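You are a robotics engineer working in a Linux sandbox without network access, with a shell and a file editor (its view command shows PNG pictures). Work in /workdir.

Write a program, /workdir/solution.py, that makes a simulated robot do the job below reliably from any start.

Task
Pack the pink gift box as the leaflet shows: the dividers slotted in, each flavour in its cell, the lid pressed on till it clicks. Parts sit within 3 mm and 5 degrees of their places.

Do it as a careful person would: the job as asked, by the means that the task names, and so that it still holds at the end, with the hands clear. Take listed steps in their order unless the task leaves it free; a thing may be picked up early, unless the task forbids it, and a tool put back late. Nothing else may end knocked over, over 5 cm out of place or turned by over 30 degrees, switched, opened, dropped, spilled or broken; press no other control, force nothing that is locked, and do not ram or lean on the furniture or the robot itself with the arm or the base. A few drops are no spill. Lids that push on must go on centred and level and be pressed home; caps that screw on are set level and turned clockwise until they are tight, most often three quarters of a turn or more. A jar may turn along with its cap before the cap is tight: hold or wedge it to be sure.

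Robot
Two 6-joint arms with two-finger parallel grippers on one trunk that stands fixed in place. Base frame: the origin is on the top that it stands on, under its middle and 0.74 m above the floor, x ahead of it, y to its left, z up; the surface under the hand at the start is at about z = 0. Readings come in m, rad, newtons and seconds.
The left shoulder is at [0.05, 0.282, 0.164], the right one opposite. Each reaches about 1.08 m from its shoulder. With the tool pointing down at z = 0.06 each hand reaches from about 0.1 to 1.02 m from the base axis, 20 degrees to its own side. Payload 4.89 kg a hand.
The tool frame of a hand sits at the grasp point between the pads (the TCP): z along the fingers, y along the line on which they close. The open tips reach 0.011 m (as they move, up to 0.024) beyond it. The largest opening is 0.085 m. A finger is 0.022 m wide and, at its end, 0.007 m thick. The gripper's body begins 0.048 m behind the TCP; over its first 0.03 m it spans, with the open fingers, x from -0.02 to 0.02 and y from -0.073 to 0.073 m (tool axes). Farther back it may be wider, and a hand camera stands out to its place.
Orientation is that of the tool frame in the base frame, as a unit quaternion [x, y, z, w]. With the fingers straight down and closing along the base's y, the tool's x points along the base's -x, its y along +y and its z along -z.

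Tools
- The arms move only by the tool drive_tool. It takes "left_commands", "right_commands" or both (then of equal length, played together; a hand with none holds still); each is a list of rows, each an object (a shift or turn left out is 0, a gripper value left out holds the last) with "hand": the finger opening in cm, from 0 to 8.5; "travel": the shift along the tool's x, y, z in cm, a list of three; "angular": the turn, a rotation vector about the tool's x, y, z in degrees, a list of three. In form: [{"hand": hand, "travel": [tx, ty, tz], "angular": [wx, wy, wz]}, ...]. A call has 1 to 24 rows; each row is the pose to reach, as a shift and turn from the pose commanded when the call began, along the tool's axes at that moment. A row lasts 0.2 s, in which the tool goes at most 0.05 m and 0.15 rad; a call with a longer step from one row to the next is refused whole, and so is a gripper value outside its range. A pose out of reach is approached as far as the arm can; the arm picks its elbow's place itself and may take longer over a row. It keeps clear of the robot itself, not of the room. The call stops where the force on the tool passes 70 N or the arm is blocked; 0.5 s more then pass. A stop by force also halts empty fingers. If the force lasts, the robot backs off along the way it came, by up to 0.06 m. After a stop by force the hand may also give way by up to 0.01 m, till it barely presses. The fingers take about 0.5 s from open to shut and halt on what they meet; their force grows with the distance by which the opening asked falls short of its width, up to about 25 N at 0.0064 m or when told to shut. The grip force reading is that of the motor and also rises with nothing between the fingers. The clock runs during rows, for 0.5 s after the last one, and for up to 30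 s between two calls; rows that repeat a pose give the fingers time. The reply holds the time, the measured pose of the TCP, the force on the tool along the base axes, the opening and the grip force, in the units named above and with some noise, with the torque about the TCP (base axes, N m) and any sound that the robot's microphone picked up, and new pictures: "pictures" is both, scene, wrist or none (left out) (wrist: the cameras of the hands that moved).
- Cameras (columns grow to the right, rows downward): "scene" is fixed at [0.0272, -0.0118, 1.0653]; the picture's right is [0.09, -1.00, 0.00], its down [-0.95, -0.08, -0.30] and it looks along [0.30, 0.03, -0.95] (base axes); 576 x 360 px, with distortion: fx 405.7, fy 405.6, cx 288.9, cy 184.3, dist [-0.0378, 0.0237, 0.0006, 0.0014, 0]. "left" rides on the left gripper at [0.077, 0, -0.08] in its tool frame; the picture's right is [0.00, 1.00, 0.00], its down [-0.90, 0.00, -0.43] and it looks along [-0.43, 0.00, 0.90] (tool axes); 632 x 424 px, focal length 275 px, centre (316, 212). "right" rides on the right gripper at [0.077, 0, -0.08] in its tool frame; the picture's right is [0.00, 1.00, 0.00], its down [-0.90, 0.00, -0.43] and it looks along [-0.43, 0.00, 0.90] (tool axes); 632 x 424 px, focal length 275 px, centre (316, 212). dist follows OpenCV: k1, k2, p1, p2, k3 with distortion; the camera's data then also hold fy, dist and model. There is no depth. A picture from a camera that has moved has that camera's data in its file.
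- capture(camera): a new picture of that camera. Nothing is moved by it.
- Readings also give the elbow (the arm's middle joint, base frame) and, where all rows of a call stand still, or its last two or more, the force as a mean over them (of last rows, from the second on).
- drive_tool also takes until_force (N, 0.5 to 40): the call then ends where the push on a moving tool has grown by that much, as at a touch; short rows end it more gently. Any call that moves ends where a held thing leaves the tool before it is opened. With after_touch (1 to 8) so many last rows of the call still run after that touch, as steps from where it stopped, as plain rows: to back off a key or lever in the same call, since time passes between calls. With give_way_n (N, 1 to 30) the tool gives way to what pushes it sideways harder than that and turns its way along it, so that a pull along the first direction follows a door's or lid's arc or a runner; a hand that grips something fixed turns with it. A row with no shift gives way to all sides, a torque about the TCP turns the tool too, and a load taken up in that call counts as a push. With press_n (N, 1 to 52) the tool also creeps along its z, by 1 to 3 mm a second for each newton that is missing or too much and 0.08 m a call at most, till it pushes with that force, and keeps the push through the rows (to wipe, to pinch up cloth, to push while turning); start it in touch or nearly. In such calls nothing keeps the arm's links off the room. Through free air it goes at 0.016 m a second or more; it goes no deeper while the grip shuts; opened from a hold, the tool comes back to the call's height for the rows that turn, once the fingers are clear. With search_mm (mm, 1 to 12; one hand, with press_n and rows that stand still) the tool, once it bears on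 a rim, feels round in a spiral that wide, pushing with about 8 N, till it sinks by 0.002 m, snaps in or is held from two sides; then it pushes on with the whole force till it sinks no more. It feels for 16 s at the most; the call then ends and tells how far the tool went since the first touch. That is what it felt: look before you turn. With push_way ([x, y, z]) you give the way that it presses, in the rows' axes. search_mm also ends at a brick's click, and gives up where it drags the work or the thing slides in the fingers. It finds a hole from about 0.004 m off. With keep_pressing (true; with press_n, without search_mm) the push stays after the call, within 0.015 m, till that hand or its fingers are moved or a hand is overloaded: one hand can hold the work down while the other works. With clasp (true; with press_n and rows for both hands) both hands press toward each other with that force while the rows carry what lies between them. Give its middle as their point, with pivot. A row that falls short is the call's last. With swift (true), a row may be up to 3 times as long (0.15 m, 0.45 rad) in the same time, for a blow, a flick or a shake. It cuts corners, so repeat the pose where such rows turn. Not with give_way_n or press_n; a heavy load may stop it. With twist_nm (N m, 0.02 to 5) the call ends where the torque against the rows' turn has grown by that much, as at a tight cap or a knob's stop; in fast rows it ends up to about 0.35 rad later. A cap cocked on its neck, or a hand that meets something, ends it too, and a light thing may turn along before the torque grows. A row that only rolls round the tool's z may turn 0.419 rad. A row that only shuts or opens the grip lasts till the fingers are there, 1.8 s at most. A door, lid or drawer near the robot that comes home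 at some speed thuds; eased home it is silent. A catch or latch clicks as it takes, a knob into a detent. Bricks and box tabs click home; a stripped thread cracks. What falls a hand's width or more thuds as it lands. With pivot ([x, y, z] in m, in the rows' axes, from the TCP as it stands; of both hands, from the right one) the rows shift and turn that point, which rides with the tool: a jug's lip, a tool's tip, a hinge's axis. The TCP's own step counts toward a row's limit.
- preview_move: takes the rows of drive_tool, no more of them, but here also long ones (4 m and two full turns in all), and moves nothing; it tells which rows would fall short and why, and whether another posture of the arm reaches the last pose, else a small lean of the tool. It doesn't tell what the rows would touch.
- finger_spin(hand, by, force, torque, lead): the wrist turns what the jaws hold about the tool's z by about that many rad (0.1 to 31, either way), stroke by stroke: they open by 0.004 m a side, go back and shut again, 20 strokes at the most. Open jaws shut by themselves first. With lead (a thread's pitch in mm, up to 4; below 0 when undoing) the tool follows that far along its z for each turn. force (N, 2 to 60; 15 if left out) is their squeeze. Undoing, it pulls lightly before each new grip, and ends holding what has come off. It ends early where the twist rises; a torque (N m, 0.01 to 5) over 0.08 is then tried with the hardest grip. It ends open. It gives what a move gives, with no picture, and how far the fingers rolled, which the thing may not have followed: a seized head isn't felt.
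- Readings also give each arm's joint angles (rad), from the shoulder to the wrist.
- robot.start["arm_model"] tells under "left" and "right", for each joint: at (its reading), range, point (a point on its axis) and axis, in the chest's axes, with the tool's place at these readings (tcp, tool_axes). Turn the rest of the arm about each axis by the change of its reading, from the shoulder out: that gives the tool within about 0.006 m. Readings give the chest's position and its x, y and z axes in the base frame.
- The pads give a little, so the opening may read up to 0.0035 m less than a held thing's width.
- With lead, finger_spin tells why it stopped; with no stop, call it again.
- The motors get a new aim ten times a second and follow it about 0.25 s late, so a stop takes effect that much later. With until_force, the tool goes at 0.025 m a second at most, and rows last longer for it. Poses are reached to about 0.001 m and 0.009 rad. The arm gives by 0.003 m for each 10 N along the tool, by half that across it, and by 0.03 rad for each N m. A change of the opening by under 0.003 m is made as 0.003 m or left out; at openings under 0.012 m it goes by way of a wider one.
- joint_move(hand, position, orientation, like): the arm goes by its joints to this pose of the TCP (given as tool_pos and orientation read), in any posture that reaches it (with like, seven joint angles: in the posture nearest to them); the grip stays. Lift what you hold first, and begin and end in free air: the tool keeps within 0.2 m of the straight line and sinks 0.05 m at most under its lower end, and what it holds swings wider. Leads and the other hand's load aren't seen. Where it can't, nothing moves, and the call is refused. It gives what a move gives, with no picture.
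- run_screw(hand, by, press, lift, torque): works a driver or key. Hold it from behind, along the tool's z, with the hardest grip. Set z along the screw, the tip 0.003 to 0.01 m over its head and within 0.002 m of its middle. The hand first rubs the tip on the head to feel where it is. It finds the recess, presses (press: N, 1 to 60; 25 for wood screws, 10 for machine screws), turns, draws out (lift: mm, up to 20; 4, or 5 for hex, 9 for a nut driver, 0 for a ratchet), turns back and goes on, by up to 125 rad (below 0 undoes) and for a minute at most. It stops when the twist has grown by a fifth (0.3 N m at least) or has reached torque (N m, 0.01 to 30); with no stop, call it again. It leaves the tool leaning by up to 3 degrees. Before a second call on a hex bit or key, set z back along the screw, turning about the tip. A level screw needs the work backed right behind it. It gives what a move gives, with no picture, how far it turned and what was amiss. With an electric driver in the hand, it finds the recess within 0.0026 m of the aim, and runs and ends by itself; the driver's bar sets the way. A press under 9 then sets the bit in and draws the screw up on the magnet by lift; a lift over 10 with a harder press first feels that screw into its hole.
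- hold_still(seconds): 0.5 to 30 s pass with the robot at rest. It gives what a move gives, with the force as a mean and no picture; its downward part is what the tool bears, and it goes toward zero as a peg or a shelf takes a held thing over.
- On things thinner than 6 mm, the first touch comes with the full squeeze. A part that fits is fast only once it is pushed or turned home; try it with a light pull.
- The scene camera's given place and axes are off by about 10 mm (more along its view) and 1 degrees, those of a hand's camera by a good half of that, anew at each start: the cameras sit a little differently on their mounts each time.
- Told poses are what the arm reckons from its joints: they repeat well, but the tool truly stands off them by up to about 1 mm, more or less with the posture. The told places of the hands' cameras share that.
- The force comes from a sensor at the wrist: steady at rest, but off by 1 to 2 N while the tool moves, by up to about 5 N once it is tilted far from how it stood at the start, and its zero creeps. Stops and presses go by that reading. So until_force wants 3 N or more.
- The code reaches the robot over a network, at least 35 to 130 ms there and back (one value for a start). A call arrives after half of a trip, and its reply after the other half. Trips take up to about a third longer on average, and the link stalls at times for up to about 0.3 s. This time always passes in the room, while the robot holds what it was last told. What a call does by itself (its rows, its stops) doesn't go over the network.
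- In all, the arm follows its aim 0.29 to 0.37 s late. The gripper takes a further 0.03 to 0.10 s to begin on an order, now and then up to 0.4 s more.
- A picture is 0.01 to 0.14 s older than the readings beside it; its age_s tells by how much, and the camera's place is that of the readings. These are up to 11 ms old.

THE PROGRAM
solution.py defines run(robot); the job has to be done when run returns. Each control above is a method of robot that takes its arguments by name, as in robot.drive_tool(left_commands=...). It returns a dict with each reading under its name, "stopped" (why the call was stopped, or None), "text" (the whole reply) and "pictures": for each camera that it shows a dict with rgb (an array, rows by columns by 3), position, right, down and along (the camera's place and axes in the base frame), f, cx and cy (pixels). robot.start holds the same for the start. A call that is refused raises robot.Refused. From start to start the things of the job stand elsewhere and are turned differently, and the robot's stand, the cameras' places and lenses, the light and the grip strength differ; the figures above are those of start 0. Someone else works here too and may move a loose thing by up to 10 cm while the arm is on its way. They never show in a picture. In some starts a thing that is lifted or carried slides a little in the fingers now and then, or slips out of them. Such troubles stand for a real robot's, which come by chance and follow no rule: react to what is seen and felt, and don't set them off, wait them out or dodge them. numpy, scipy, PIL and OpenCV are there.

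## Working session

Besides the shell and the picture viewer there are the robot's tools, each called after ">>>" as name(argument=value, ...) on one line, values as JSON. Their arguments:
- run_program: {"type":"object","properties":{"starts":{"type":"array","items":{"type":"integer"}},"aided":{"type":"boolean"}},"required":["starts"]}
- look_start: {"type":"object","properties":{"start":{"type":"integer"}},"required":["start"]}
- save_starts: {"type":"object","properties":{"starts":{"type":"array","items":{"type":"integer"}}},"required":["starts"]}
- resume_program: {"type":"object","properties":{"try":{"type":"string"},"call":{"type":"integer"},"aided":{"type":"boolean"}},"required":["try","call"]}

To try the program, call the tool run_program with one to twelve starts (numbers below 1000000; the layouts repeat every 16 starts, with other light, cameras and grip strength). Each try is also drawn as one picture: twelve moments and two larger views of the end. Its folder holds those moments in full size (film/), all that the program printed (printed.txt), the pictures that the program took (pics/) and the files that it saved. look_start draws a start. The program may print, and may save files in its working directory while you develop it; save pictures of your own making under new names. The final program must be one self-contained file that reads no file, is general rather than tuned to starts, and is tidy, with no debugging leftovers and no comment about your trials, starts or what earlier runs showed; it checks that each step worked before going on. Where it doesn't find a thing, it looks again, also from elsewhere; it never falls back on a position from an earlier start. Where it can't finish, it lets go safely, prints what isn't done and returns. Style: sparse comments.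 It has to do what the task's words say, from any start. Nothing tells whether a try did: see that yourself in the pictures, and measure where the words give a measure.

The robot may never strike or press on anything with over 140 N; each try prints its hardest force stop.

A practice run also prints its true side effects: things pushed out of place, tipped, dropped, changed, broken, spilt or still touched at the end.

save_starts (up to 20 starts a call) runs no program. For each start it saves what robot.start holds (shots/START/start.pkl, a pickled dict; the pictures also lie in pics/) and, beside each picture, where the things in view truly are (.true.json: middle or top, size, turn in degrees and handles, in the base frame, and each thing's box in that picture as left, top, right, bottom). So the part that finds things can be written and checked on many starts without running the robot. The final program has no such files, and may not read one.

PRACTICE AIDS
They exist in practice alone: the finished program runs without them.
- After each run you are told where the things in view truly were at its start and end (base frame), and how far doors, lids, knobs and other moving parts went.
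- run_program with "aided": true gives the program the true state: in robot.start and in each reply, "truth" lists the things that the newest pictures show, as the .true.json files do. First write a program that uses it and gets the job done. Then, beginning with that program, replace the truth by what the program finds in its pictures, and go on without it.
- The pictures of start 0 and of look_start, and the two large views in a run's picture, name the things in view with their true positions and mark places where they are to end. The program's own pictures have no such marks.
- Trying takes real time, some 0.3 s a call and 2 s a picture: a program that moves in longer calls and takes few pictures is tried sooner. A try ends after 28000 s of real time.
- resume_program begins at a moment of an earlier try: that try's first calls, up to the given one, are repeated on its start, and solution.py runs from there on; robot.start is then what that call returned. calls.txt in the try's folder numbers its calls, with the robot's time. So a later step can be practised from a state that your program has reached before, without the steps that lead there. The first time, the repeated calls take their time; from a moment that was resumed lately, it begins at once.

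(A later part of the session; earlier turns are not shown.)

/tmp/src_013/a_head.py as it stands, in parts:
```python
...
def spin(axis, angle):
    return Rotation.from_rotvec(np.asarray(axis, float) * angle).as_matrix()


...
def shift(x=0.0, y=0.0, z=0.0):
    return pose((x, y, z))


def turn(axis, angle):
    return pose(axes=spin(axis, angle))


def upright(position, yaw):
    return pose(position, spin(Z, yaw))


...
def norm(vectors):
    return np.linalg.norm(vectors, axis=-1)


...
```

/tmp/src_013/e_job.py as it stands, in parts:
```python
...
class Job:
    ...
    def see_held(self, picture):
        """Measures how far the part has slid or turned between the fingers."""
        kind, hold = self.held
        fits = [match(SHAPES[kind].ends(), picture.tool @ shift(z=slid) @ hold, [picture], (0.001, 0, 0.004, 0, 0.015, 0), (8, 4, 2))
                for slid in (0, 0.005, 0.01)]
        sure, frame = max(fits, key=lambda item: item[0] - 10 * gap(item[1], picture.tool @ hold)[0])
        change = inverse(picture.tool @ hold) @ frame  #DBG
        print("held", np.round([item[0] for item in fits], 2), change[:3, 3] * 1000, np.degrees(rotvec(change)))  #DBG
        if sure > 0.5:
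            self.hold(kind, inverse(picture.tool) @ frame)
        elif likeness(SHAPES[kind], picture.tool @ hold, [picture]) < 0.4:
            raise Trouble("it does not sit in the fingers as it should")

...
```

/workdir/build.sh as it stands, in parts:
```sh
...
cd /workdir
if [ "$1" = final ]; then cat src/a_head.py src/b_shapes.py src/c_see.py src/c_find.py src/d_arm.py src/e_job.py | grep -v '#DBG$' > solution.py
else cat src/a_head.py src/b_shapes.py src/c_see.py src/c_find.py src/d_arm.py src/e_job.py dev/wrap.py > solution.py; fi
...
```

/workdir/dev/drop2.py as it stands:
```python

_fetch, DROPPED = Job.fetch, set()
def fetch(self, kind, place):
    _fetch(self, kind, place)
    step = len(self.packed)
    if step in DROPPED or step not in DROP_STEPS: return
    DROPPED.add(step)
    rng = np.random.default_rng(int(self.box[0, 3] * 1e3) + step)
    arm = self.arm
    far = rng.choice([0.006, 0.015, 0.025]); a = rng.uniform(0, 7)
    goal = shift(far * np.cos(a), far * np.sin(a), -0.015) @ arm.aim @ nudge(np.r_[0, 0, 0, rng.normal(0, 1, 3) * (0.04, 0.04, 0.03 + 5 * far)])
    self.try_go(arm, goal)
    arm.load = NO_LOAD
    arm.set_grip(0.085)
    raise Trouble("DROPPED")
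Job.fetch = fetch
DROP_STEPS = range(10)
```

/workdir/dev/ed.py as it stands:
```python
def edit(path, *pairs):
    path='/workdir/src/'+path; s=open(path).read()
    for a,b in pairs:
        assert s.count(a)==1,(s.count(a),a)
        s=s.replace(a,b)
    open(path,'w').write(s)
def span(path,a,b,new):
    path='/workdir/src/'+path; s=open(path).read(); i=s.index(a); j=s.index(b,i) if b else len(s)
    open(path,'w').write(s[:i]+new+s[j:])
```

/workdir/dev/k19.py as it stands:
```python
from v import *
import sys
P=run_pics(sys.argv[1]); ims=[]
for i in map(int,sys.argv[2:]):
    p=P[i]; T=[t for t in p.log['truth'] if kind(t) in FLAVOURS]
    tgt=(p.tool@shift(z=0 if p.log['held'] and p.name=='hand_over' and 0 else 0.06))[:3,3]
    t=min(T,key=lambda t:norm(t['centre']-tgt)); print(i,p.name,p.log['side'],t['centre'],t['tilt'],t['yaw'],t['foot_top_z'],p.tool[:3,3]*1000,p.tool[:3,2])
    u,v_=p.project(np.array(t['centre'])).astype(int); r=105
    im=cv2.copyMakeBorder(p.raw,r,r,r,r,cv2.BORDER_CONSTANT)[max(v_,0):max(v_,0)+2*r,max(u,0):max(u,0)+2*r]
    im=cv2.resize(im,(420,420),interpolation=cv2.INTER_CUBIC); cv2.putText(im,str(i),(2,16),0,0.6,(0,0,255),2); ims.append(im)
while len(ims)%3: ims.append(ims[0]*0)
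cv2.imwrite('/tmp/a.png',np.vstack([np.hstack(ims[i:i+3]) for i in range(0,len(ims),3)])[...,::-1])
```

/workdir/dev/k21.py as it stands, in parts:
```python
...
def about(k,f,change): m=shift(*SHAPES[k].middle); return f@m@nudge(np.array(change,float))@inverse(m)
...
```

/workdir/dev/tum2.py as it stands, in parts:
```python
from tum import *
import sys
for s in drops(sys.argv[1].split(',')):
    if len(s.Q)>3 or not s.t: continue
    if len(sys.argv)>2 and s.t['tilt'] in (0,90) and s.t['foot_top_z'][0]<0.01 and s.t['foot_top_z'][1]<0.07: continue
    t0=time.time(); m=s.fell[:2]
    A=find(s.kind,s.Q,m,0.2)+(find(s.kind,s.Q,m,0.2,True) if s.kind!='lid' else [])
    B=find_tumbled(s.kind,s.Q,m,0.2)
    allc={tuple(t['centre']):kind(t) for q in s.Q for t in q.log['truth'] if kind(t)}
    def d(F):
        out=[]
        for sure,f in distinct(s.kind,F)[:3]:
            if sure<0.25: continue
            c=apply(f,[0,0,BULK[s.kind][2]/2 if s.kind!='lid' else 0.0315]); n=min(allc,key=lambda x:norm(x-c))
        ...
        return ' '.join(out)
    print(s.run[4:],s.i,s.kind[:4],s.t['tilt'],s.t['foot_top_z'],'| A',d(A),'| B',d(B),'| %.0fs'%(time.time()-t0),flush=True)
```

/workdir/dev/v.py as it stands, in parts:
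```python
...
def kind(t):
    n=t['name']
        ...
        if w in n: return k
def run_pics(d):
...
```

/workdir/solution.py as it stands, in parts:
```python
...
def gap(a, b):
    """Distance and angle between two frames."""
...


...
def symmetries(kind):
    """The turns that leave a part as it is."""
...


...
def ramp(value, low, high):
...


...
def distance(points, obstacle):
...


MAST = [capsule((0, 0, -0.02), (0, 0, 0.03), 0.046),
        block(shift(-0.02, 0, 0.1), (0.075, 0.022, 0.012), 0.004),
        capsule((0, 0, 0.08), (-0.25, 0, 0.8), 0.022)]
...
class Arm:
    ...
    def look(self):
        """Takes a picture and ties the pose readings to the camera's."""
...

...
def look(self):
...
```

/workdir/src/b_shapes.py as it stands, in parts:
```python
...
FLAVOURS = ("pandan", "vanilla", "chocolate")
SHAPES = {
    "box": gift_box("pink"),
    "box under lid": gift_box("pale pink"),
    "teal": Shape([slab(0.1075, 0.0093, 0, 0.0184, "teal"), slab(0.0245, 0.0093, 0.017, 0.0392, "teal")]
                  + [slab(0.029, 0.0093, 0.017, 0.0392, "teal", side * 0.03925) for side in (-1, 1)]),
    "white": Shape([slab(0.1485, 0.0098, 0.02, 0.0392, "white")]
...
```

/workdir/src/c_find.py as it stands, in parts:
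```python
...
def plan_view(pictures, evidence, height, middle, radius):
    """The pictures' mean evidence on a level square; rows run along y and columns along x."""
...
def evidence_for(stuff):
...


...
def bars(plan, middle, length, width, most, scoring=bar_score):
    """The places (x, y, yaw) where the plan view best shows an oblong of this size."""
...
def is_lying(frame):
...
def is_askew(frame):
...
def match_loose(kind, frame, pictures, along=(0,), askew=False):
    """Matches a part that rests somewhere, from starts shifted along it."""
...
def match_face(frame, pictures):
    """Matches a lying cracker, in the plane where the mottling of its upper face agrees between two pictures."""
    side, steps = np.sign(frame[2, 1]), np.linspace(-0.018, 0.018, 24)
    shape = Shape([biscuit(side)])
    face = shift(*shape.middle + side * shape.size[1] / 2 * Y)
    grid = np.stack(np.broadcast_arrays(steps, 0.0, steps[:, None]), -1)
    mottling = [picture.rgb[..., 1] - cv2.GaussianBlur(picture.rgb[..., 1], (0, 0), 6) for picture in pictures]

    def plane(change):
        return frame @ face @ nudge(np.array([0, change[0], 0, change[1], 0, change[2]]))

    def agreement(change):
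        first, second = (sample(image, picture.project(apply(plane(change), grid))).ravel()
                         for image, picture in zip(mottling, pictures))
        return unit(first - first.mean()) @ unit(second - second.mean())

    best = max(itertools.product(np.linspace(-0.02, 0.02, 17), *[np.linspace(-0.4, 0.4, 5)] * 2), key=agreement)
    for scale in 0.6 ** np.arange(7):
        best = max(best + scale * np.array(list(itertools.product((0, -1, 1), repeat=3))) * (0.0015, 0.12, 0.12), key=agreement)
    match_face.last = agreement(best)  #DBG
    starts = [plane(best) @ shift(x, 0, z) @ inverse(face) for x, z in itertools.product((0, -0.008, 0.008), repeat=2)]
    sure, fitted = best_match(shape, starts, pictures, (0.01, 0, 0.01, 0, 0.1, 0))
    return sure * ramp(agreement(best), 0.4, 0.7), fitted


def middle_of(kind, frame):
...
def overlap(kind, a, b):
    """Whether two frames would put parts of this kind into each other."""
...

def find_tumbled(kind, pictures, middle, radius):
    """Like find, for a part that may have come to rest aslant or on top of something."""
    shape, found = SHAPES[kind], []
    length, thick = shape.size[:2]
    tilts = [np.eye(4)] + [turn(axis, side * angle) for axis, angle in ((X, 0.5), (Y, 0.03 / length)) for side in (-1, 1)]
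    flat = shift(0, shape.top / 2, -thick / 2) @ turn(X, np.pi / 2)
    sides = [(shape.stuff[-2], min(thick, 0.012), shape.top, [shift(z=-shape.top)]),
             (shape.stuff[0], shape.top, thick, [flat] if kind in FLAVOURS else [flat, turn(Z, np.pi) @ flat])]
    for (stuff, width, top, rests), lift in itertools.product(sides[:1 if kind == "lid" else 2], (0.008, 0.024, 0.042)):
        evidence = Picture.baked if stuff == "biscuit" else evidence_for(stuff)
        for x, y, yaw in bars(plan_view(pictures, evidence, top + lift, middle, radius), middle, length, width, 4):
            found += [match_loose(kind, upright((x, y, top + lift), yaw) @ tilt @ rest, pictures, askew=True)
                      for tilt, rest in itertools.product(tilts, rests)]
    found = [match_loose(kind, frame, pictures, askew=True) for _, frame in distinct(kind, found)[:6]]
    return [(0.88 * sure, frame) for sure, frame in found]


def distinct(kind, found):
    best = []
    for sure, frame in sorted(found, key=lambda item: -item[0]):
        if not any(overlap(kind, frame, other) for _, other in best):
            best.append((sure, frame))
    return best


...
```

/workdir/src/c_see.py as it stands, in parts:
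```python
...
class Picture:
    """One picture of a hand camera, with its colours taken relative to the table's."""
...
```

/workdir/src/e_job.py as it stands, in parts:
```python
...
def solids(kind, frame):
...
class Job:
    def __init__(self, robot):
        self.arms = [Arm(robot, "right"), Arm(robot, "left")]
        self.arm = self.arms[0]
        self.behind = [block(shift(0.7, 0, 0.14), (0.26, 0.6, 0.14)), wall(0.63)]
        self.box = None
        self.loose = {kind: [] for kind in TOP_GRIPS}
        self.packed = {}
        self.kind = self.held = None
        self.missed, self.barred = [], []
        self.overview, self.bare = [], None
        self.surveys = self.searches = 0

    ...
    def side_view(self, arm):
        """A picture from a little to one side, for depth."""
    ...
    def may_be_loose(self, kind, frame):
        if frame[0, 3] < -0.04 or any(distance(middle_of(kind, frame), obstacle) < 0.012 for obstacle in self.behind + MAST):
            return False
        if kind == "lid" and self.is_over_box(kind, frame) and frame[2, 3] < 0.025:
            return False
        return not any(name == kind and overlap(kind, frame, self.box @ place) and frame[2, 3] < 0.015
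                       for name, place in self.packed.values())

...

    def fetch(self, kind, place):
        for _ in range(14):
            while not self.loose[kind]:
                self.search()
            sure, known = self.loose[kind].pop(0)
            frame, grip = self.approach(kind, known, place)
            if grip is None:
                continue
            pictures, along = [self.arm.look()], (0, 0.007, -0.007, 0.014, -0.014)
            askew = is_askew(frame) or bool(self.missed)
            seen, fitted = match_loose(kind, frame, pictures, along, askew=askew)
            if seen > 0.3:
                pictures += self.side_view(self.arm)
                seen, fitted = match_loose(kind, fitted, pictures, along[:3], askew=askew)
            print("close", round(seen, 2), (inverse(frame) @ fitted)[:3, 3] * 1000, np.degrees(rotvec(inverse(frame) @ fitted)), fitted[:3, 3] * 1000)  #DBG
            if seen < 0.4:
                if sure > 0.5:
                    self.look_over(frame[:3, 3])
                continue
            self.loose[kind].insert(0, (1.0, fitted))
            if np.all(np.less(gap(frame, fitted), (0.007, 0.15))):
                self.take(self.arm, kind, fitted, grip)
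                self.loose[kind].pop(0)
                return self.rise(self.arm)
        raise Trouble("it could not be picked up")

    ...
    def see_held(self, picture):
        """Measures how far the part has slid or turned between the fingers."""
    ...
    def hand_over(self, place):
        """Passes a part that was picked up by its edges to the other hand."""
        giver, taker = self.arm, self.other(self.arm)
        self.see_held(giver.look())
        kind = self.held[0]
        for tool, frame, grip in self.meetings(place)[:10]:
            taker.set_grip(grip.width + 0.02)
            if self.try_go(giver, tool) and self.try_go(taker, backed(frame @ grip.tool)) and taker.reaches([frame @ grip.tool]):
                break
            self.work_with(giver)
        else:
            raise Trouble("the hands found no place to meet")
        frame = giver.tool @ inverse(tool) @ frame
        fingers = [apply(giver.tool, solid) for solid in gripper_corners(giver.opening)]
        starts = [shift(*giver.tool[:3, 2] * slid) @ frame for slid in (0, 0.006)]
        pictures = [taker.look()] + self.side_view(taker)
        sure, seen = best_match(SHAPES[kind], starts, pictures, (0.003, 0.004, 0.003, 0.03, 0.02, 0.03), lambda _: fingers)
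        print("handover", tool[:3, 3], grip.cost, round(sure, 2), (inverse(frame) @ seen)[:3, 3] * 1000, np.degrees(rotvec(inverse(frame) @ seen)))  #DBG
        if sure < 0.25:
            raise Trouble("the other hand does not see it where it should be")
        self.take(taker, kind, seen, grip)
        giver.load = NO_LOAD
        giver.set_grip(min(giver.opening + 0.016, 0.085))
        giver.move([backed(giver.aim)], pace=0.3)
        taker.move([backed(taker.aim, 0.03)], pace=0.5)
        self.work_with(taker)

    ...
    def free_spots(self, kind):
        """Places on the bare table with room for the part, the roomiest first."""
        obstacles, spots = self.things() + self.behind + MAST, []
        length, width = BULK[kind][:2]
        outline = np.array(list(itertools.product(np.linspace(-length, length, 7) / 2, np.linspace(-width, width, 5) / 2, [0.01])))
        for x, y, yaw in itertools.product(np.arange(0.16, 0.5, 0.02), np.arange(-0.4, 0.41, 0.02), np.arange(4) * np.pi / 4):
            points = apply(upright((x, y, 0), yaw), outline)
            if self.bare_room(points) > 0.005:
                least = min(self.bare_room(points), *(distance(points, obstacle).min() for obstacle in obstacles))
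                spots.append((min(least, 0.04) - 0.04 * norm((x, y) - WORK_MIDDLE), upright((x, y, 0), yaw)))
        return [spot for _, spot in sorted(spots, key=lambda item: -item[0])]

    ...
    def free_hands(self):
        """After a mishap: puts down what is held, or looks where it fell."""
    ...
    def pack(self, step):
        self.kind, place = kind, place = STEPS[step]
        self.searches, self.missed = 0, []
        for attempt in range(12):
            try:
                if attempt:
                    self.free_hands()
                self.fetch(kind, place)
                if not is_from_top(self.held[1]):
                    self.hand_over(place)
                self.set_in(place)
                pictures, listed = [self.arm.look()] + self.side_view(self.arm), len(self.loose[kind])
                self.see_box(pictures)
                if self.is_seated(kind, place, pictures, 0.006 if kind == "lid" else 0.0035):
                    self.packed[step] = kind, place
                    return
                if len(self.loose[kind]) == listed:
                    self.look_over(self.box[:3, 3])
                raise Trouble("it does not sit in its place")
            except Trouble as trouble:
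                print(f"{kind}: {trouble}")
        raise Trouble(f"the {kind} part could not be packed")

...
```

```bash
cd /workdir/dev && sed -i 's/if kind(t) in FLAVOURS\]/if kind(t) not in (None,"box")]/; s/r=105/r=int(os.environ.get("R",105))/' k19.py && R=170 python k19.py 020_start1 58 60 62 66 74 84 86 20 26
```

```text
58 fetch right [0.226, -0.212, 0.025] 42 -84.0 [0.007, 0.043] [ 223.24 -233.85  121.42] [ 0.   -0.01 -1.  ]
60 fetch right [0.226, -0.212, 0.025] 42 -84.0 [0.007, 0.043] [ 226.34 -240.76  125.93] [-0.03  0.08 -1.  ]
62 fetch right [0.226, -0.212, 0.025] 42 -85.0 [0.007, 0.043] [ 226.17 -206.56  136.2 ] [-0.06  0.14 -0.99]
66 fetch left [0.226, -0.212, 0.025] 42 -85.0 [0.007, 0.043] [ 172.33 -198.49  159.91] [ 0.4   0.09 -0.91]
74 fetch left [0.226, -0.212, 0.025] 42 -85.0 [0.007, 0.043] [ 170.   -224.32  168.39] [ 0.41 -0.05 -0.91]
84 fetch left [0.226, -0.212, 0.025] 42 -85.0 [0.007, 0.043] [ 193.78 -238.7   140.67] [ 0.23  0.02 -0.97]
86 bring left [0.374, 0.033, 0.097] 24 -52.0 [0.077, 0.118] [384.06  10.74 134.94] [-0. -0. -1.]
20 fetch left [0.18, -0.298, 0.01] 72 -1.0 [-0.001, 0.022] [ 177.32 -312.2   122.3 ] [ 0.03 -0.   -1.  ]
26 fetch left [0.18, -0.298, 0.01] 72 -1.0 [-0.001, 0.022] [ 211.81 -314.63  128.22] [ 0.03  0.01 -1.  ]
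```

View /tmp/a.png

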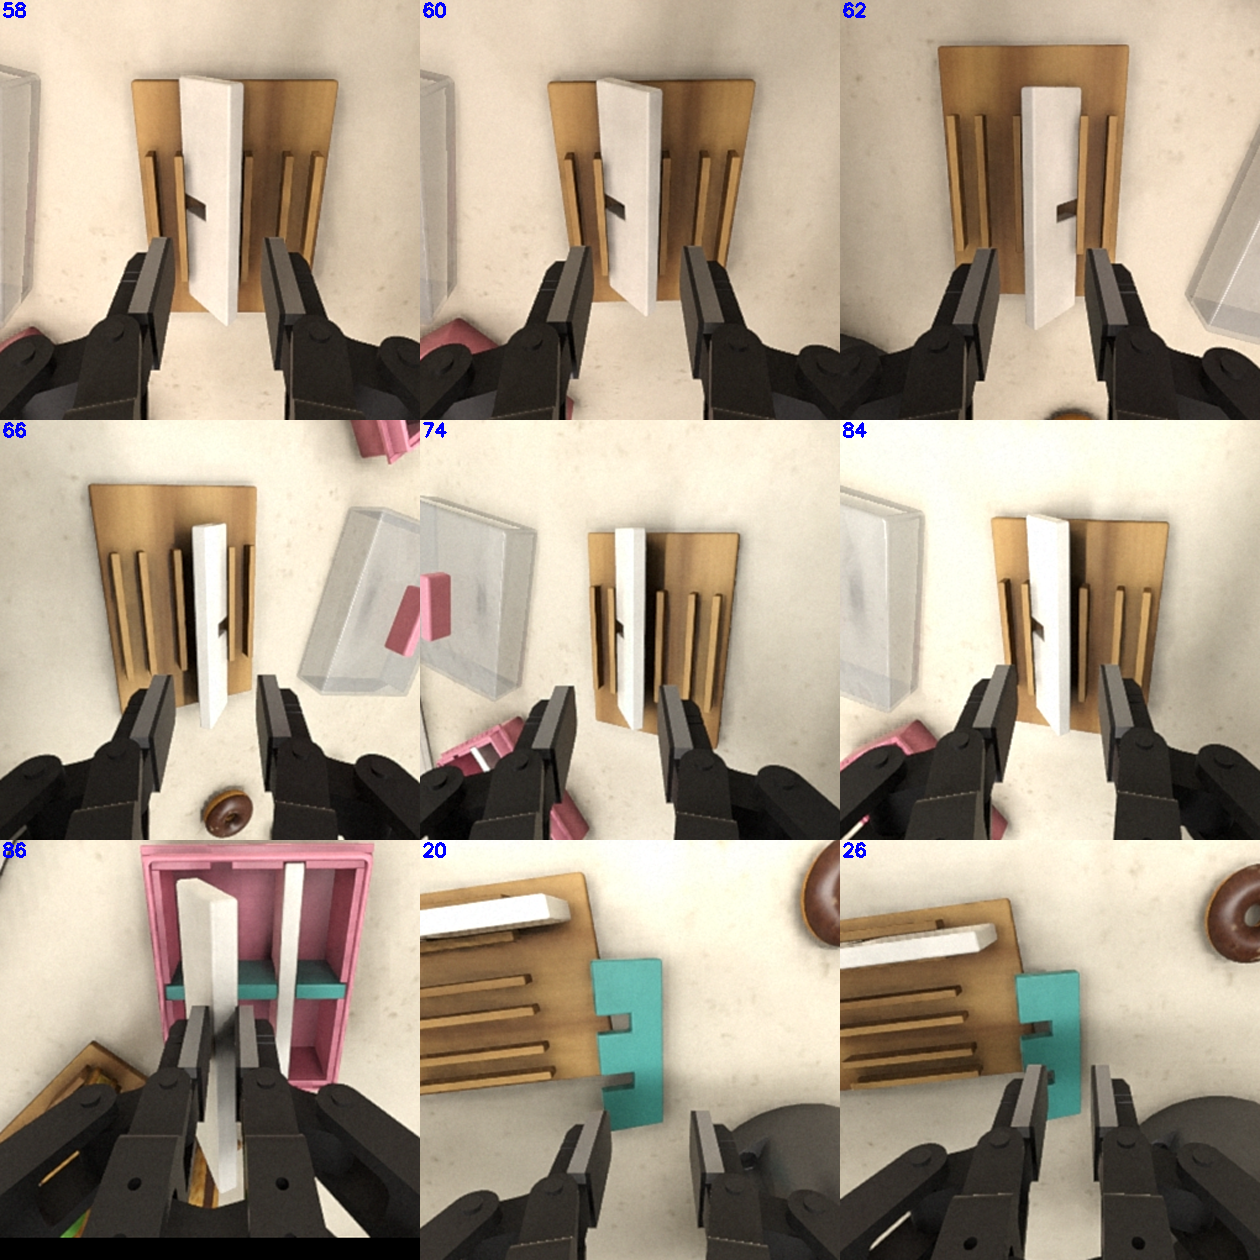

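```bash
cd /workdir/dev && cat > k25.py <<'E'
from k21 import *
P=run_pics('020_start1')
cases=[(58,'white',[221.07,-213.16,0.5],-84),(60,'white',[219.87,-210.49,7.22],-84),(62,'white',[219.28,-209.78,13.69],-84),(66,'white',[222.21,-208.3,30],-84),(74,'white',[218,-208,30],-84),(84,'white',[219,-215,19],-84),
 (20,'teal',[180.82,-312.42,1.88],-1),(22,'teal',[180.82,-312.42,1.88],-1),(26,'teal',[180.82,-312.42,1.88],-1),(53,'white',[251.85,-196.38,6.39],-84),(47,'white',[152.21,130.4,0.79],None),(93,'white',[222.48,96.17,0],None)]
for i,k,pos,yaw in cases:
    Q=P[i:i+2]; t=min((t for t in Q[0].log['truth'] if kind(t)==k),key=lambda t:norm(t['centre'][:2]-np.array(pos[:2])/1000))
    f0=upright(np.array(pos)/1000,np.radians(t['yaw'])); t0=time.time()
    if i==93: f0=upright(t['centre'],np.radians(t['yaw']))@shift(z=-0.005)
    R=[]
    for a in np.arange(-5,6)*0.33:
        for z in (0,):
            f=about(k,f0,[0,0,0,a,0,0]); s,f=match_loose(k,f,Q,askew=True); s,f=match_loose(k,f,Q,askew=True)
            R.append((s,np.degrees(np.arccos(f[2,2])),norm(middle_of(k,f)-t['centre'])*1000))
    R.sort(reverse=True)
    t1=time.time()
    B=sorted(find_tumbled(k,Q,f0[:2,3],0.12),key=lambda x:-x[0])[:3]
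    print(i,k,t['tilt'],' '.join('%.2f t%.0f e%.0f |'%r for r in R[:4]),'%.1fs'%(t1-t0),'  B:',' '.join('%.2f t%.0f e%.0f |'%(s/0.88,np.degrees(np.arccos(f[2,2])),norm(middle_of(k,f)-t['centre'])*1000) for s,f in B[:2]),'%.1fs'%(time.time()-t1))
E
python k25.py
```

```text
58 white 42 0.85 t41 e1 | 0.65 t14 e8 | 0.60 t56 e4 | 0.59 t56 e4 | 0.6s   B: 0.77 t3 e12 | 0.57 t1 e119 | 4.9s
60 white 42 0.84 t40 e1 | 0.60 t21 e16 | 0.53 t39 e3 | 0.53 t56 e4 | 0.5s   B: 0.69 t11 e10 | 0.54 t2 e118 | 4.2s
62 white 42 0.87 t37 e1 | 0.65 t15 e11 | 0.64 t32 e26 | 0.61 t53 e3 | 0.7s   B: 0.72 t34 e116 | 0.65 t2 e122 | 5.1s
66 white 42 0.75 t41 e1 | 0.58 t16 e14 | 0.57 t9 e2 | 0.53 t16 e33 | 0.6s   B: 0.75 t41 e1 | 0.71 t7 e35 | 5.2s
74 white 42 0.82 t41 e1 | 0.80 t23 e29 | 0.65 t124 e4 | 0.64 t30 e31 | 0.7s   B: 0.82 t41 e1 | 0.76 t27 e30 | 5.1s
84 white 42 0.74 t41 e1 | 0.60 t56 e4 | 0.60 t56 e4 | 0.53 t124 e4 | 0.7s   B: 0.66 t1 e121 | 0.66 t13 e18 | 4.9s
20 teal 72 0.67 t14 e20 | 0.54 t12 e25 | 0.41 t93 e2 | 0.35 t16 e22 | 0.6s   B: 0.90 t69 e2 | 0.52 t38 e19 | 4.3s
22 teal 72 0.66 t14 e19 | 0.48 t13 e26 | 0.35 t15 e24 | 0.26 t43 e20 | 0.5s   B: 0.93 t69 e2 | 0.48 t12 e59 | 4.3s
26 teal 72 0.72 t102 e1 | 0.62 t35 e21 | 0.57 t1 e24 | 0.51 t97 e4 | 0.6s   B: 0.94 t78 e1 | 0.53 t2 e30 | 4.8s
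53 white 0 0.89 t1 e1 | 0.89 t1 e1 | 0.41 t32 e9 | 0.34 t40 e11 | 0.6s   B: 0.89 t1 e1 | 0.57 t3 e42 | 5.0s
47 white 0 0.89 t1 e1 | 0.89 t1 e1 | 0.50 t22 e6 | 0.50 t17 e9 | 0.6s   B: 0.98 t1 e1 | 0.62 t2 e42 | 5.2s
93 white 90 0.84 t90 e1 | 0.83 t90 e1 | 0.83 t90 e1 | 0.73 t90 e1 | 0.6s   B: 0.86 t90 e81 | 0.61 t82 e17 | 4.9s
```

```bash
cd /workdir && python - <<'E'
import sys; sys.path.insert(0,'dev')
from ed import *
span('c_find.py','def find_tumbled','def distinct','''def find_tumbled(kind, pictures, middle, radius):
    """Like find, for a part that may have come to rest aslant or on top of something."""
    shape, found = SHAPES[kind], []
    length, thick, tall = shape.size
    for roll, lift in itertools.product(np.linspace(0, np.pi / 2, 1 if kind == "lid" else 5), (0.004, 0.022, 0.042)):
        width, height = np.abs(spin(X, roll)[1:, 1:]) @ (thick, tall)
        level = lift + shape.top - tall + height / 2
        if roll:
            evidence, seen_at = Picture.baked if kind in FLAVOURS else evidence_for(kind), level + thick / 2
        else:
            evidence, seen_at, width = evidence_for(shape.stuff[-2]), level + tall / 2, min(thick, 0.012)
        rolls = {roll, -roll} | ({np.pi - roll, roll - np.pi} if roll > 1 and kind not in FLAVOURS else set())
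        pitches = (0, 0.03 / length, -0.03 / length) if roll in (0, np.pi / 2) else (0,)
        for x, y, yaw in bars(plan_view(pictures, evidence, seen_at, middle, radius), middle, length, width, 3):
            for pitch, rolled in itertools.product(pitches, rolls):
                start = upright((x, y, level), yaw) @ turn(Y, pitch) @ turn(X, rolled) @ shift(*-shape.middle)
                found.append(match_loose(kind, start, pictures, askew=True))
    found = [match_loose(kind, frame, pictures, askew=True) for _, frame in sorted(found, key=lambda item: -item[0])[:30]]
    return distinct(kind, [(0.92 * sure, frame) for sure, frame in found])


''')
E
cd dev; sed -i 's/s\/0.88/s\/0.92/; s/for a in np.arange(-5,6)\*0.33/for a in [0]/' k25.py; python k25.py | cut -c1-150; python tum2.py 019 odd
```

```text
58 white 42 0.56 t5 e4 | 0.1s   B: 0.85 t41 e1 | 0.53 t1 e118 | 5.1s
60 white 42 0.51 t8 e11 | 0.1s   B: 0.84 t40 e1 | 0.61 t15 e118 | 5.2s
62 white 42 0.56 t14 e8 | 0.1s   B: 0.87 t37 e1 | 0.73 t20 e34 | 5.2s
66 white 42 0.57 t9 e2 | 0.1s   B: 0.75 t41 e1 | 0.71 t7 e35 | 5.1s
74 white 42 0.54 t1 e33 | 0.1s   B: 0.82 t41 e1 | 0.68 t2 e122 | 5.2s
84 white 42 0.52 t6 e36 | 0.1s   B: 0.74 t41 e1 | 0.45 t2 e33 | 5.2s
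20 teal 72 0.54 t12 e25 | 0.1s   B: 0.90 t68 e2 | 5.1s
22 teal 72 0.48 t13 e26 | 0.1s   B: 0.93 t69 e2 | 5.2s
26 teal 72 0.57 t1 e24 | 0.1s   B: 0.94 t76 e1 | 5.1s
53 white 0 0.89 t1 e1 | 0.1s   B: 0.89 t1 e1 | 0.61 t22 e94 | 5.2s
47 white 0 0.89 t1 e1 | 0.1s   B: 0.94 t2 e1 | 0.66 t5 e38 | 5.0s
93 white 90 0.25 t4 e19 | 0.1s   B: 0.84 t90 e1 | 4.6s
start12 18 vani 24 [0.0, 0.044] | A 0.87:v3 0.64:*13 t0 0.33:c35 | B 0.73:*2 t16 0.72:v8 | 6s
start12 27 vani 90 [0.0, 0.086] | A 0.63:*10 t90 0.56:v11 0.41:p51 | B 0.78:v1 0.75:*2 t90 | 8s
start12 37 pand 0 [0.024, 0.046] | A 0.86:p2 0.72:v5 0.37:p54 | B 0.82:*3 t2 0.72:v2 | 8s
start15 23 pand 180 [0.024, 0.046] | A 0.87:p2 0.38:v32 | B 0.70:*2 t6 0.68:p2 0.56:*29 t13 | 8s
start15 33 choc 35 [0.012, 0.065] | A 0.87:c2 | B 0.69:p4 0.67:c2 0.63:*7 t12 | 8s
start15 43 pand 180 [0.024, 0.046] | A 0.34:p44 0.31:*26 t0 | B 0.79:*9 t9 0.69:p15 | 8s
start15 48 whit 103 [0.0, 0.019] | A 0.77:w1 0.69:*5 t89 0.64:l136 | B 0.81:*9 t76 0.72:w1 | 5s
start15 52 vani 147 [0.013, 0.064] | A 0.54:*30 t1 0.44:v25 | B 0.82:v2 0.70:p4 0.69:p9 | 7s
start21 23 pand 180 [0.024, 0.046] | A 0.92:p2 0.45:v37 0.41:c35 | B 0.76:*2 t7 0.69:p2 0.58:v23 | 7s
start21 28 lid 3 [0.0, 0.072] | A 0.99:*5 t0 | B 0.91:*2 t1 | 1s
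start21 53 pand 90 [0.024, 0.085] | A 0.90:*6 t90 0.85:v1 0.70:p24 | B 0.82:v4 0.76:*3 t90 0.69:p10 | 7s
start21 58 choc 36 [0.012, 0.065] | A 0.76:c2 0.38:p59 0.38:*33 t1 | B 0.81:v2 0.72:p19 0.64:*5 t13 | 8s
start6 47 vani 147 [0.013, 0.064] | A 0.85:v2 0.58:*29 t0 0.46:p27 | B 0.78:p5 0.69:p1 | 9s
start6 52 choc 157 [0.0, 0.046] | A 0.55:*14 t1 0.29:v36 0.28:p26 | B 0.79:*2 t7 0.75:p14 | 8s
start6 57 choc 90 [0.024, 0.085] | A 0.78:*3 t90 0.62:c12 0.29:p25 | B 0.85:p3 0.71:p13 0.71:c5 | 8s
```

```bash
cd /workdir && python - <<'E'
import sys; sys.path.insert(0,'dev')
from ed import *
edit('c_find.py',
("""    return sure * ramp(agreement(best), 0.4, 0.7), fitted""","""    return min(1, 1.3 * sure) * ramp(agreement(best), 0.4, 0.7), fitted"""),
("""def distinct(kind, found):
    best = []
    for sure, frame in sorted(found, key=lambda item: -item[0]):""","""def ranked(found):
    return sorted(found, key=lambda item: -item[0])


def distinct(kind, found):
    best = []
    for sure, frame in ranked(found):"""),
("for _, frame in sorted(found, key=lambda item: -item[0])[:30]]","for _, frame in ranked(found)[:30]]"))
span('e_job.py','            pictures, along = [self.arm.look()], (0,','            print("close"','''            seen, fitted = self.look_closely(kind, frame)
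''')
edit('e_job.py',
("""    def fetch(self, kind, place):""","""    def look_closely(self, kind, frame):
        \"\"\"Matches the part under the hand; returns how sure that is, and its frame.\"\"\"
        pictures, along = [self.arm.look()], (0, 0.007, -0.007, 0.014, -0.014)
        askew = is_askew(frame) or bool(self.missed)
        seen, fitted = match_loose(kind, frame, pictures, along, askew)
        if seen > 0.3 or self.upset:
            pictures += self.side_view(self.arm)
            seen, fitted = match_loose(kind, fitted, pictures, along[:3], askew)
        if self.upset or 0.3 < seen < 0.6:
            rivals = find_tumbled(kind, pictures, middle_of(kind, frame), 0.12)
            seen, fitted = ranked([(seen, fitted)] + [rival for rival in rivals if overlap(kind, frame, rival[1])])[0]
        if kind in FLAVOURS and is_lying(fitted) and len(pictures) == 2:
            seen, fitted = ranked(match_face(match_face(start, pictures)[1], pictures) for start in (frame, fitted) if is_lying(start))[0]
        return seen, min((fitted @ same for same in symmetries(kind)), key=lambda turned: gap(frame, turned)[1])

    def fetch(self, kind, place):"""),
("self.missed, self.barred = [], []","self.upset, self.missed, self.barred = False, [], []"),
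("""                if attempt:
                    self.free_hands()""","""                self.upset = attempt > 0
                if self.upset:
                    self.free_hands()"""),
("""        self.see_held(giver.look())
        kind = self.held[0]
""","""        kind = self.held[0]
        if kind not in FLAVOURS:
            self.see_held(giver.look())
"""),
("for slid in (0, 0.006)]","for slid in (0, 0.005, 0.01)]"),
("""        if frame[0, 3] < -0.04 or any(distance(middle_of(kind, frame), obstacle) < 0.012 for obstacle in self.behind + MAST):
            return False
""","""        middle = middle_of(kind, frame)
        if frame[0, 3] < -0.04 or any(distance(middle, obstacle) < 0.012 for obstacle in self.behind + MAST):
            return False
        others = [solids(name, other)[0] for name, found in self.loose.items() for sure, other in found if name != kind and sure > 0.7]
        if self.upset and kind == self.kind and any(distance(middle, solid) < 0.002 for solid in others):
            return False
"""),
("return [spot for _, spot in sorted(spots, key=lambda item: -item[0])]","return [spot for _, spot in ranked(spots)]"))
E
./build.sh && cat dev/drop2.py >> solution.py && echo "DROP_STEPS = (2, 3, 4, 5, 6, 7, 8, 9)" >> solution.py
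```

```text
1643 solution.py
```

>>> run_program(starts=[6,12,15,2], aided=true)

```text
start 6: the program ran to its end; ended at 1307 s after 831 calls; force stops 0; side effects: none; picture: runs/021_start6/film.png
truly, at the start (base frame, m): pink gift box middle [0.339, -0.036, 0.023], turned -7.0 degrees; long white divider middle [0.378, -0.165, 0.02], turned 164.0 degrees; long white divider middle [0.13, -0.187, 0.02], turned 39.0 degrees; pandan filled cracker middle [0.26, 0.22, 0.039], turned -73.0 degrees; vanilla filled cracker middle [0.316, 0.237, 0.039], turned -73.0 degrees; chocolate filled cracker middle [0.205, 0.203, 0.039], turned -73.0 degrees; pandan filled cracker middle [0.288, 0.128, 0.039], turned -73.0 degrees; vanilla filled cracker middle [0.344, 0.145, 0.039], turned -73.0 degrees; chocolate filled cracker middle [0.233, 0.112, 0.039], turned -73.0 degrees; clear gift box lid middle [0.499, -0.345, 0.032], turned 100.0 degrees; gift box leaflet middle [0.584, -0.021, 0.133], turned -94.0 degrees; cracker rack middle [0.274, 0.174, 0.012], turned -73.0 degrees; divider rack middle [0.275, -0.295, 0.01], turned -90.0 degrees; drink middle [0.395, -0.515, 0.02], turned -90.0 degrees
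truly, at the end (base frame, m): pink gift box middle [0.339, -0.035, 0.023], turned -7.0 degrees; short teal divider middle [0.339, -0.035, 0.024], turned -97.0 degrees; long white divider middle [0.336, -0.054, 0.024], turned 173.0 degrees; long white divider middle [0.341, -0.017, 0.024], turned -7.0 degrees; pandan filled cracker middle [0.375, -0.039, 0.035], turned 173.0 degrees; vanilla filled cracker middle [0.305, 0.006, 0.035], turned -7.0 degrees; chocolate filled cracker middle [0.382, -0.003, 0.035], turned -8.0 degrees; pandan filled cracker middle [0.296, -0.067, 0.035], turned 180.0 degrees; vanilla filled cracker middle [0.37, -0.076, 0.035], turned -7.0 degrees; chocolate filled cracker middle [0.3, -0.031, 0.035], turned -7.0 degrees; clear gift box lid middle [0.339, -0.035, 0.066], turned 173.0 degrees; snack box tuck flap middle [0.379, -0.79, 0.248], turned to 0.0 degrees (shut 90.0, open 0.0); snack box left lid wing middle [0.379, -0.665, 0.146], turned to 0.0 degrees (shut 90.0, open 0.0); snack box left wall top middle [0.305, -0.686, 0.071], turned to 90.0 degrees (shut 90.0, open 0.0); snack box left outer wall middle [0.305, -0.684, 0.036], turned to 89.6 degrees (shut 90.0, open 0.0); snack box back wall middle [0.379, -0.79, 0.036], turned to 90.0 degrees (shut 90.0, open 0.0)
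truly, parts that move: snack box left lid wing turns from 90 (shut) to 0 (open) degrees: 0 at the start, 0 to 0 on the way, 0 at the end; snack box front wall turns from 90 (shut) to 0 (open) degrees: 90 at the start, 90 to 90 on the way, 90 at the end; snack box tuck flap turns from 90 (shut) to 0 (open) degrees: 0 at the start, 0 to 0 on the way, 0 at the end; snack box left wall top turns from 90 (shut) to 0 (open) degrees: 90 at the start, 90 to 90 on the way, 90 at the end; snack box left outer wall turns from 90 (shut) to 0 (open) degrees: 89.6 at the start, 89.6 to 89.6 on the way, 89.6 at the end; snack box back wall turns from 90 (shut) to 0 (open) degrees: 90 at the start, 90 to 90 on the way, 90 at the end
[145/825] [146/828] box 0.8 [0.07 0.69] 0.03
seated lid 0.99 [ 0.21  0.   -0.27] [ 0.34 -0.07 -0.41]
END cpu 200 real 1928

start 12: the program ran to its end; ended at 1289 s after 836 calls; force stops 0; side effects: none; picture: runs/021_start12/film.png
truly, at the start (base frame, m): pink gift box middle [0.316, 0.074, 0.023], turned 90.0 degrees; short teal divider middle [0.11, 0.039, 0.02], turned 175.0 degrees; long white divider middle [0.076, -0.167, 0.02], turned -37.0 degrees; long white divider middle [0.218, 0.08, 0.02], turned -81.0 degrees; pandan filled cracker middle [0.216, 0.338, 0.039], turned -75.0 degrees; vanilla filled cracker middle [0.272, 0.353, 0.039], turned -75.0 degrees; pandan filled cracker middle [0.241, 0.245, 0.039], turned -75.0 degrees; vanilla filled cracker middle [0.297, 0.26, 0.039], turned -75.0 degrees; chocolate filled cracker middle [0.185, 0.23, 0.039], turned -75.0 degrees; clear gift box lid middle [0.491, -0.295, 0.032], turned 162.0 degrees; gift box leaflet middle [0.539, 0.061, 0.133], turned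 -90.0 degrees; cracker rack middle [0.228, 0.291, 0.012], turned -75.0 degrees
truly, at the end (base frame, m): 
truly, parts that move: snack box tuck flap turns from 90 (shut) to 0 (open) degrees: 0 at the start, 0 to 0 on the way, 0 at the end; snack box lid turns from 90 (shut) to 0 (open) degrees: 0 at the start, 0 to 0 on the way, 0 at the end; snack box right lid wing turns from 90 (shut) to 0 (open) degrees: 0 at the start, 0 to 0 on the way, 0 at the end; snack box back wall turns from 90 (shut) to 0 (open) degrees: 90 at the start, 90 to 90 on the way, 90 at the end; snack box left wall top turns from 90 (shut) to 0 (open) degrees: 90 at the start, 90 to 90 on the way, 90 at the end; snack box right wall top turns from 90 (shut) to 0 (open) degrees: 90 at the start, 90 to 90 on the way, 90 at the end; snack box left lid wing turns from 90 (shut) to 0 (open) degrees: 0 at the start, 0 to 0 on the way, 0 at the end; snack box left outer wall turns from 90 (shut) to 0 (open) degrees: 89.6 at the start, 89.6 to 89.6 on the way, 89.6 at the end
chocolate: the fingers did not get it
Stopped, as the chocolate part could not be packed. Not packed: chocolate, lid.
END cpu 230 real 1889

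start 15: the program ran to its end; ended at 983 s after 636 calls; force stops 0; side effects: none; picture: runs/021_start15/film.png
truly, at the start (base frame, m): pink gift box middle [0.281, 0.006, 0.023], turned 83.0 degrees; short teal divider middle [0.141, -0.057, 0.02], turned 4.0 degrees; long white divider middle [0.075, -0.236, 0.02], turned -61.0 degrees; pandan filled cracker middle [0.303, 0.278, 0.039], turned -55.0 degrees; vanilla filled cracker middle [0.351, 0.311, 0.039], turned -55.0 degrees; chocolate filled cracker middle [0.255, 0.245, 0.039], turned -55.0 degrees; pandan filled cracker middle [0.358, 0.199, 0.039], turned -55.0 degrees; vanilla filled cracker middle [0.405, 0.232, 0.039], turned -55.0 degrees; chocolate filled cracker middle [0.31, 0.166, 0.039], turned -55.0 degrees; clear gift box lid middle [0.393, -0.189, 0.032], turned -93.0 degrees; gift box leaflet middle [0.574, 0.03, 0.133], turned -90.0 degrees; divider rack middle [0.239, -0.212, 0.01], turned -88.0 degrees; cracker rack middle [0.33, 0.239, 0.012], turned -55.0 degrees
truly, at the end (base frame, m): pink gift box middle [0.281, 0.005, 0.023], turned 83.0 degrees; chocolate filled cracker middle [0.253, 0.243, 0.039], turned -55.0 degrees; vanilla filled cracker middle [0.458, 0.188, 0.029], turned -45.0 degrees; chocolate filled cracker middle [0.309, 0.165, 0.039], turned -55.0 degrees; clear gift box lid middle [0.393, -0.189, 0.032], turned -93.0 degrees; snack box tuck flap middle [0.329, -0.69, 0.248], turned to 0.0 degrees (shut 90.0, open 0.0); snack box lid middle [0.329, -0.69, 0.143], turned to 0.0 degrees (shut 90.0, open 0.0); snack box left lid wing middle [0.329, -0.565, 0.146], turned to 0.0 degrees (shut 90.0, open 0.0); snack box right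 lid wing middle [0.329, -0.815, 0.146], turned to 0.0 degrees (shut 90.0, open 0.0); snack box back wall middle [0.329, -0.69, 0.036], turned to 90.0 degrees (shut 90.0, open 0.0); snack box left wall top middle [0.255, -0.586, 0.071], turned to 90.0 degrees (shut 90.0, open 0.0); snack box right wall top middle [0.255, -0.794, 0.071], turned to 90.0 degrees (shut 90.0, open 0.0); snack box left inner wall middle [0.255, -0.589, 0.037], turned to 90.0 degrees (shut 90.0, open 0.0); snack box right inner wall middle [0.255, -0.791, 0.037], turned to 90.0 degrees (shut 90.0, open 0.0)
truly, parts that move: snack box right lid wing turns from 90 (shut) to 0 (open) degrees: 0 at the start, 0 to 0 on the way, 0 at the end; snack box right wall top turns from 90 (shut) to 0 (open) degrees: 90 at the start, 90 to 90 on the way, 90 at the end; snack box left outer wall turns from 90 (shut) to 0 (open) degrees: 89.6 at the start, 89.6 to 89.6 on the way, 89.6 at the end; snack box right inner wall turns from 90 (shut) to 0 (open) degrees: 90 at the start, 90 to 90 on the way, 90 at the end; snack box left lid wing turns from 90 (shut) to 0 (open) degrees: 0 at the start, 0 to 0 on the way, 0 at the end; snack box tuck flap turns from 90 (shut) to 0 (open) degrees: 0 at the start, 0 to 0 on the way, 0 at the end; snack box lid turns from 90 (shut) to 0 (open) degrees: 0 at the start, 0 to 0 on the way, 0 at the end; snack box back wall turns from 90 (shut) to 0 (open) degrees: 90 at the start, 90 to 90 on the way, 90 at the end
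, 15, 16, 17, 18, 19, 20, 21, 22, 23, 24 (row 11: the arm would meet the other arm; short by 0.026 m and 0.052 rad; another posture of the arm reaches the last pose)
PREVIEW left hand would fall short: row 13, 14, 15, 16, 17, 18, 19, 20, 21, 22, 23, 24 (row 13: the arm would meet the other arm; short by 0.018 m and 0.035 rad; another posture of the arm reaches the last pose)
END cpu 170 real 1357

start 2: the program ran to its end; ended at 1397 s after 937 calls; force stops 0; side effects: none; picture: runs/021_start2/film.png
truly, at the start (base frame, m): pink gift box middle [0.265, -0.103, 0.023], turned 69.0 degrees; long white divider middle [0.419, -0.198, 0.02], turned -64.0 degrees; long white divider middle [0.297, -0.33, 0.028], turned -95.0 degrees; pandan filled cracker middle [0.392, 0.161, 0.039], turned -98.0 degrees; vanilla filled cracker middle [0.45, 0.153, 0.039], turned -98.0 degrees; chocolate filled cracker middle [0.335, 0.168, 0.039], turned -98.0 degrees; pandan filled cracker middle [0.38, 0.065, 0.039], turned -98.0 degrees; vanilla filled cracker middle [0.437, 0.058, 0.039], turned -98.0 degrees; chocolate filled cracker middle [0.322, 0.073, 0.039], turned -98.0 degrees; clear gift box lid middle [0.495, -0.411, 0.032], turned 16.0 degrees; cracker rack middle [0.386, 0.113, 0.012], turned -98.0 degrees; gift box leaflet middle [0.619, -0.098, 0.133], turned -89.0 degrees; drink middle [0.395, -0.565, 0.02], turned -90.0 degrees; snack box left lid wing middle [0.379, -0.715, 0.146], turned to 0.0 degrees (shut 90.0, open 0.0)
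truly, at the end (base frame, m): pink gift box middle [0.266, -0.102, 0.023], turned 69.0 degrees; short teal divider middle [0.266, -0.103, 0.024], turned 159.0 degrees; long white divider middle [0.283, -0.109, 0.024], turned -111.0 degrees; long white divider middle [0.248, -0.096, 0.024], turned -111.0 degrees; pandan filled cracker middle [0.245, -0.052, 0.035], turned 66.0 degrees; vanilla filled cracker middle [0.218, -0.126, 0.035], turned 66.0 degrees; chocolate filled cracker middle [0.287, -0.15, 0.035], turned -111.0 degrees; pandan filled cracker middle [0.37, 0.061, 0.035], turned -61.0 degrees; vanilla filled cracker middle [0.315, -0.08, 0.035], turned -111.0 degrees; chocolate filled cracker middle [0.279, -0.068, 0.035], turned -114.0 degrees; clear gift box lid middle [0.266, -0.102, 0.066], turned 69.0 degrees; snack box tuck flap middle [0.379, -0.84, 0.248], turned to 0.0 degrees (shut 90.0, open 0.0); snack box left lid wing middle [0.379, -0.715, 0.146], turned to 0.0 degrees (shut 90.0, open 0.0); snack box lid middle [0.379, -0.84, 0.143], turned to 0.0 degrees (shut 90.0, open 0.0); snack box left wall top middle [0.305, -0.736, 0.071], turned to 90.0 degrees (shut 90.0, open 0.0); snack box left outer wall middle [0.305, -0.734, 0.036], turned to 89.6 degrees (shut 90.0, open 0.0)
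truly, parts that move: snack box left lid wing turns from 90 (shut) to 0 (open) degrees: 0 at the start, 0 to 0 on the way, 0 at the end; snack box tuck flap turns from 90 (shut) to 0 (open) degrees: 0 at the start, 0 to 0 on the way, 0 at the end; snack box lid turns from 90 (shut) to 0 (open) degrees: 0 at the start, 0 to 0 on the way, 0 at the end; snack box left wall top turns from 90 (shut) to 0 (open) degrees: 90 at the start, 90 to 90 on the way, 90 at the end; snack box left outer wall turns from 90 (shut) to 0 (open) degrees: 89.6 at the start, 89.6 to 89.6 on the way, 89.6 at the end
[171/932] [172/935] box 0.67 [0.27 0.43] 0.15
seated lid 0.99 [-1.    0.52 -1.35] [ 0.22 -0.16 -0.55]
END cpu 254 real 1984
```

```bash
cd /workdir; for s in 2 6 12 15; do python dev/res.py 021_start$s | grep "start$s " | sed -E 's/the fingers did not get it/noget/g; s/missed \[[^>]*>/missed>/g; s/: DROPPED/ DROP/g' | cut -c1-1700; done
```

```text
021_start2 |teal R Lf P4 |whit Lf <25/131 STOP stopped in row 3 (left hand): the held thing left the tool; the c> <25/131 white: it slipped out of the fingers> Lf |whit Lf <35/188 white DROP> Lf |pand Lf <46/250 pandan DROP> Lf |pand Lfe close0.23 Lf Lf <63/334 pandan DROP> Lfe Lfe |vani R <78/423 vanilla DROP> R |vani Re Re <91/491 vanilla DROP> Re Re |choc L <106/580 chocolate DROP> Le |choc R close0.6 R close0.41 R close0.45 R close0.4 R close0.63 R R <134/716 missed> <134/716 chocolate: noget> R <136/727 missed> <136/727 chocolate: noget> R <138/737 missed> <138/737 chocolate: noget> R <140/747 missed> <140/747 chocolate: noget> R <142/757 missed> <142/757 chocolate: noget> R <144/767 missed> <144/767 chocolate: noget> R <146/777 missed> <146/777 chocolate: noget> R R <150/794 chocolate DROP> Re |lid R <163/878 lid DROP> R snap@17.09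 box0.67 <172/935 END cpu 254 real 1984>
021_start6 |teal R taps7 |whit R |whit Lf <29/155 white DROP> Lf |pand Lf <40/216 pandan DROP> Lf |pand Lfe Lfe <53/286 pandan DROP> Lfe Lfe |vani R <68/376 vanilla DROP> Rfe Rfe |vani L <83/468 STOP stopped in row 3 (left hand): the held thing left the tool; the c> <83/468 vanilla: it slipped out of the fingers> Le Le <90/499 vanilla DROP> Le Le |choc R <105/588 chocolate DROP> Rf |choc Rfe <116/652 missed> <116/652 chocolate: noget> Rfe <118/666 chocolate DROP> Rfe Rfe |lid L <133/755 ODD 761 drive_tool [('heard', 'thud')]> <133/755 lid DROP> R snap@22.9 <146/828 END cpu 200 real 1928>
021_start12 |teal R taps2 |whit R taps1 |whit R <29/142 white DROP> R taps2 |pand Rf <40/209 pandan DROP> Rf |pand Rfe <51/271 pandan DROP> Rfe |vani L <64/359 vanilla DROP> L P6 |vani Le <75/421 vanilla DROP> Le |choc Rf <88/505 chocolate DROP> Rf |choc Rf <99/567 chocolate DROP> <102/585 no plan chocolate [0.18 0.47 0.01]> Rfe close0.4 Rfe close0.42 Rfe close0.42 Rfe close0.51 Rfe close0.55 Rfe Rfe close0.49 <118/657 missed> <118/657 chocolate: noget> Re Re <122/715 missed> <122/715 chocolate: noget> Re <124/728 missed> <124/728 chocolate: noget> Rfe <126/742 missed> <126/742 chocolate: noget> Rfe <128/754 missed> <128/754 chocolate: noget> Rfe <130/766 missed> <130/766 chocolate: noget> Rfe <132/778 missed> <132/778 chocolate: noget> Rfe <134/790 missed> <134/790 chocolate: noget> Rfe <136/802 missed> <136/802 chocolate: noget> Rfe <138/814 missed> <138/814 chocolate: noget> Rfe <140/826 missed> <140/826 chocolate: noget> <140/826 Stopped, as the chocolate part could not be packed. Not packed: chocol> <140/826 END cpu 230 real 1889>
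021_start15 |teal R |whit Lf |whit Lf <29/143 white DROP> Lfe taps1 |pand Rf <43/231 pandan DROP> Rf |pand Rfe <54/293 pandan DROP> Rfe Rfe |vani L <69/383 vanilla DROP> L |vani Le <80/446 vanilla DROP> <83/463 no plan vanilla [0.44 0.2 0.01]> Le close0.58 Le close0.55 <87/478 missed> <87/478 vanilla: noget> Le close0.57 <89/491 missed> <89/491 vanilla: noget> Le close0.64 <91/503 missed> <91/503 vanilla: noget> Le close0.59 <93/515 missed> <93/515 vanilla: noget> Le close0.47 <95/527 missed> <95/527 vanilla: noget> Le close0.56 <97/539 missed> <97/539 vanilla: noget> Le close0.55 <99/551 missed> <99/551 vanilla: noget> Le close0.57 <101/563 missed> <101/563 vanilla: noget> Le close0.61 Rfe close0.52 Rfe close0.55 <107/594 missed> <107/594 vanilla: noget> Rfe close0.48 <109/606 missed> <109/606 vanilla: noget> Rfe close0.5 <111/618 missed> <111/618 vanilla: noget> <111/618 Stopped, as the vanilla part could not be packed. Not packed: vanilla,> <111/618 END cpu 170 real 1357> P6
```

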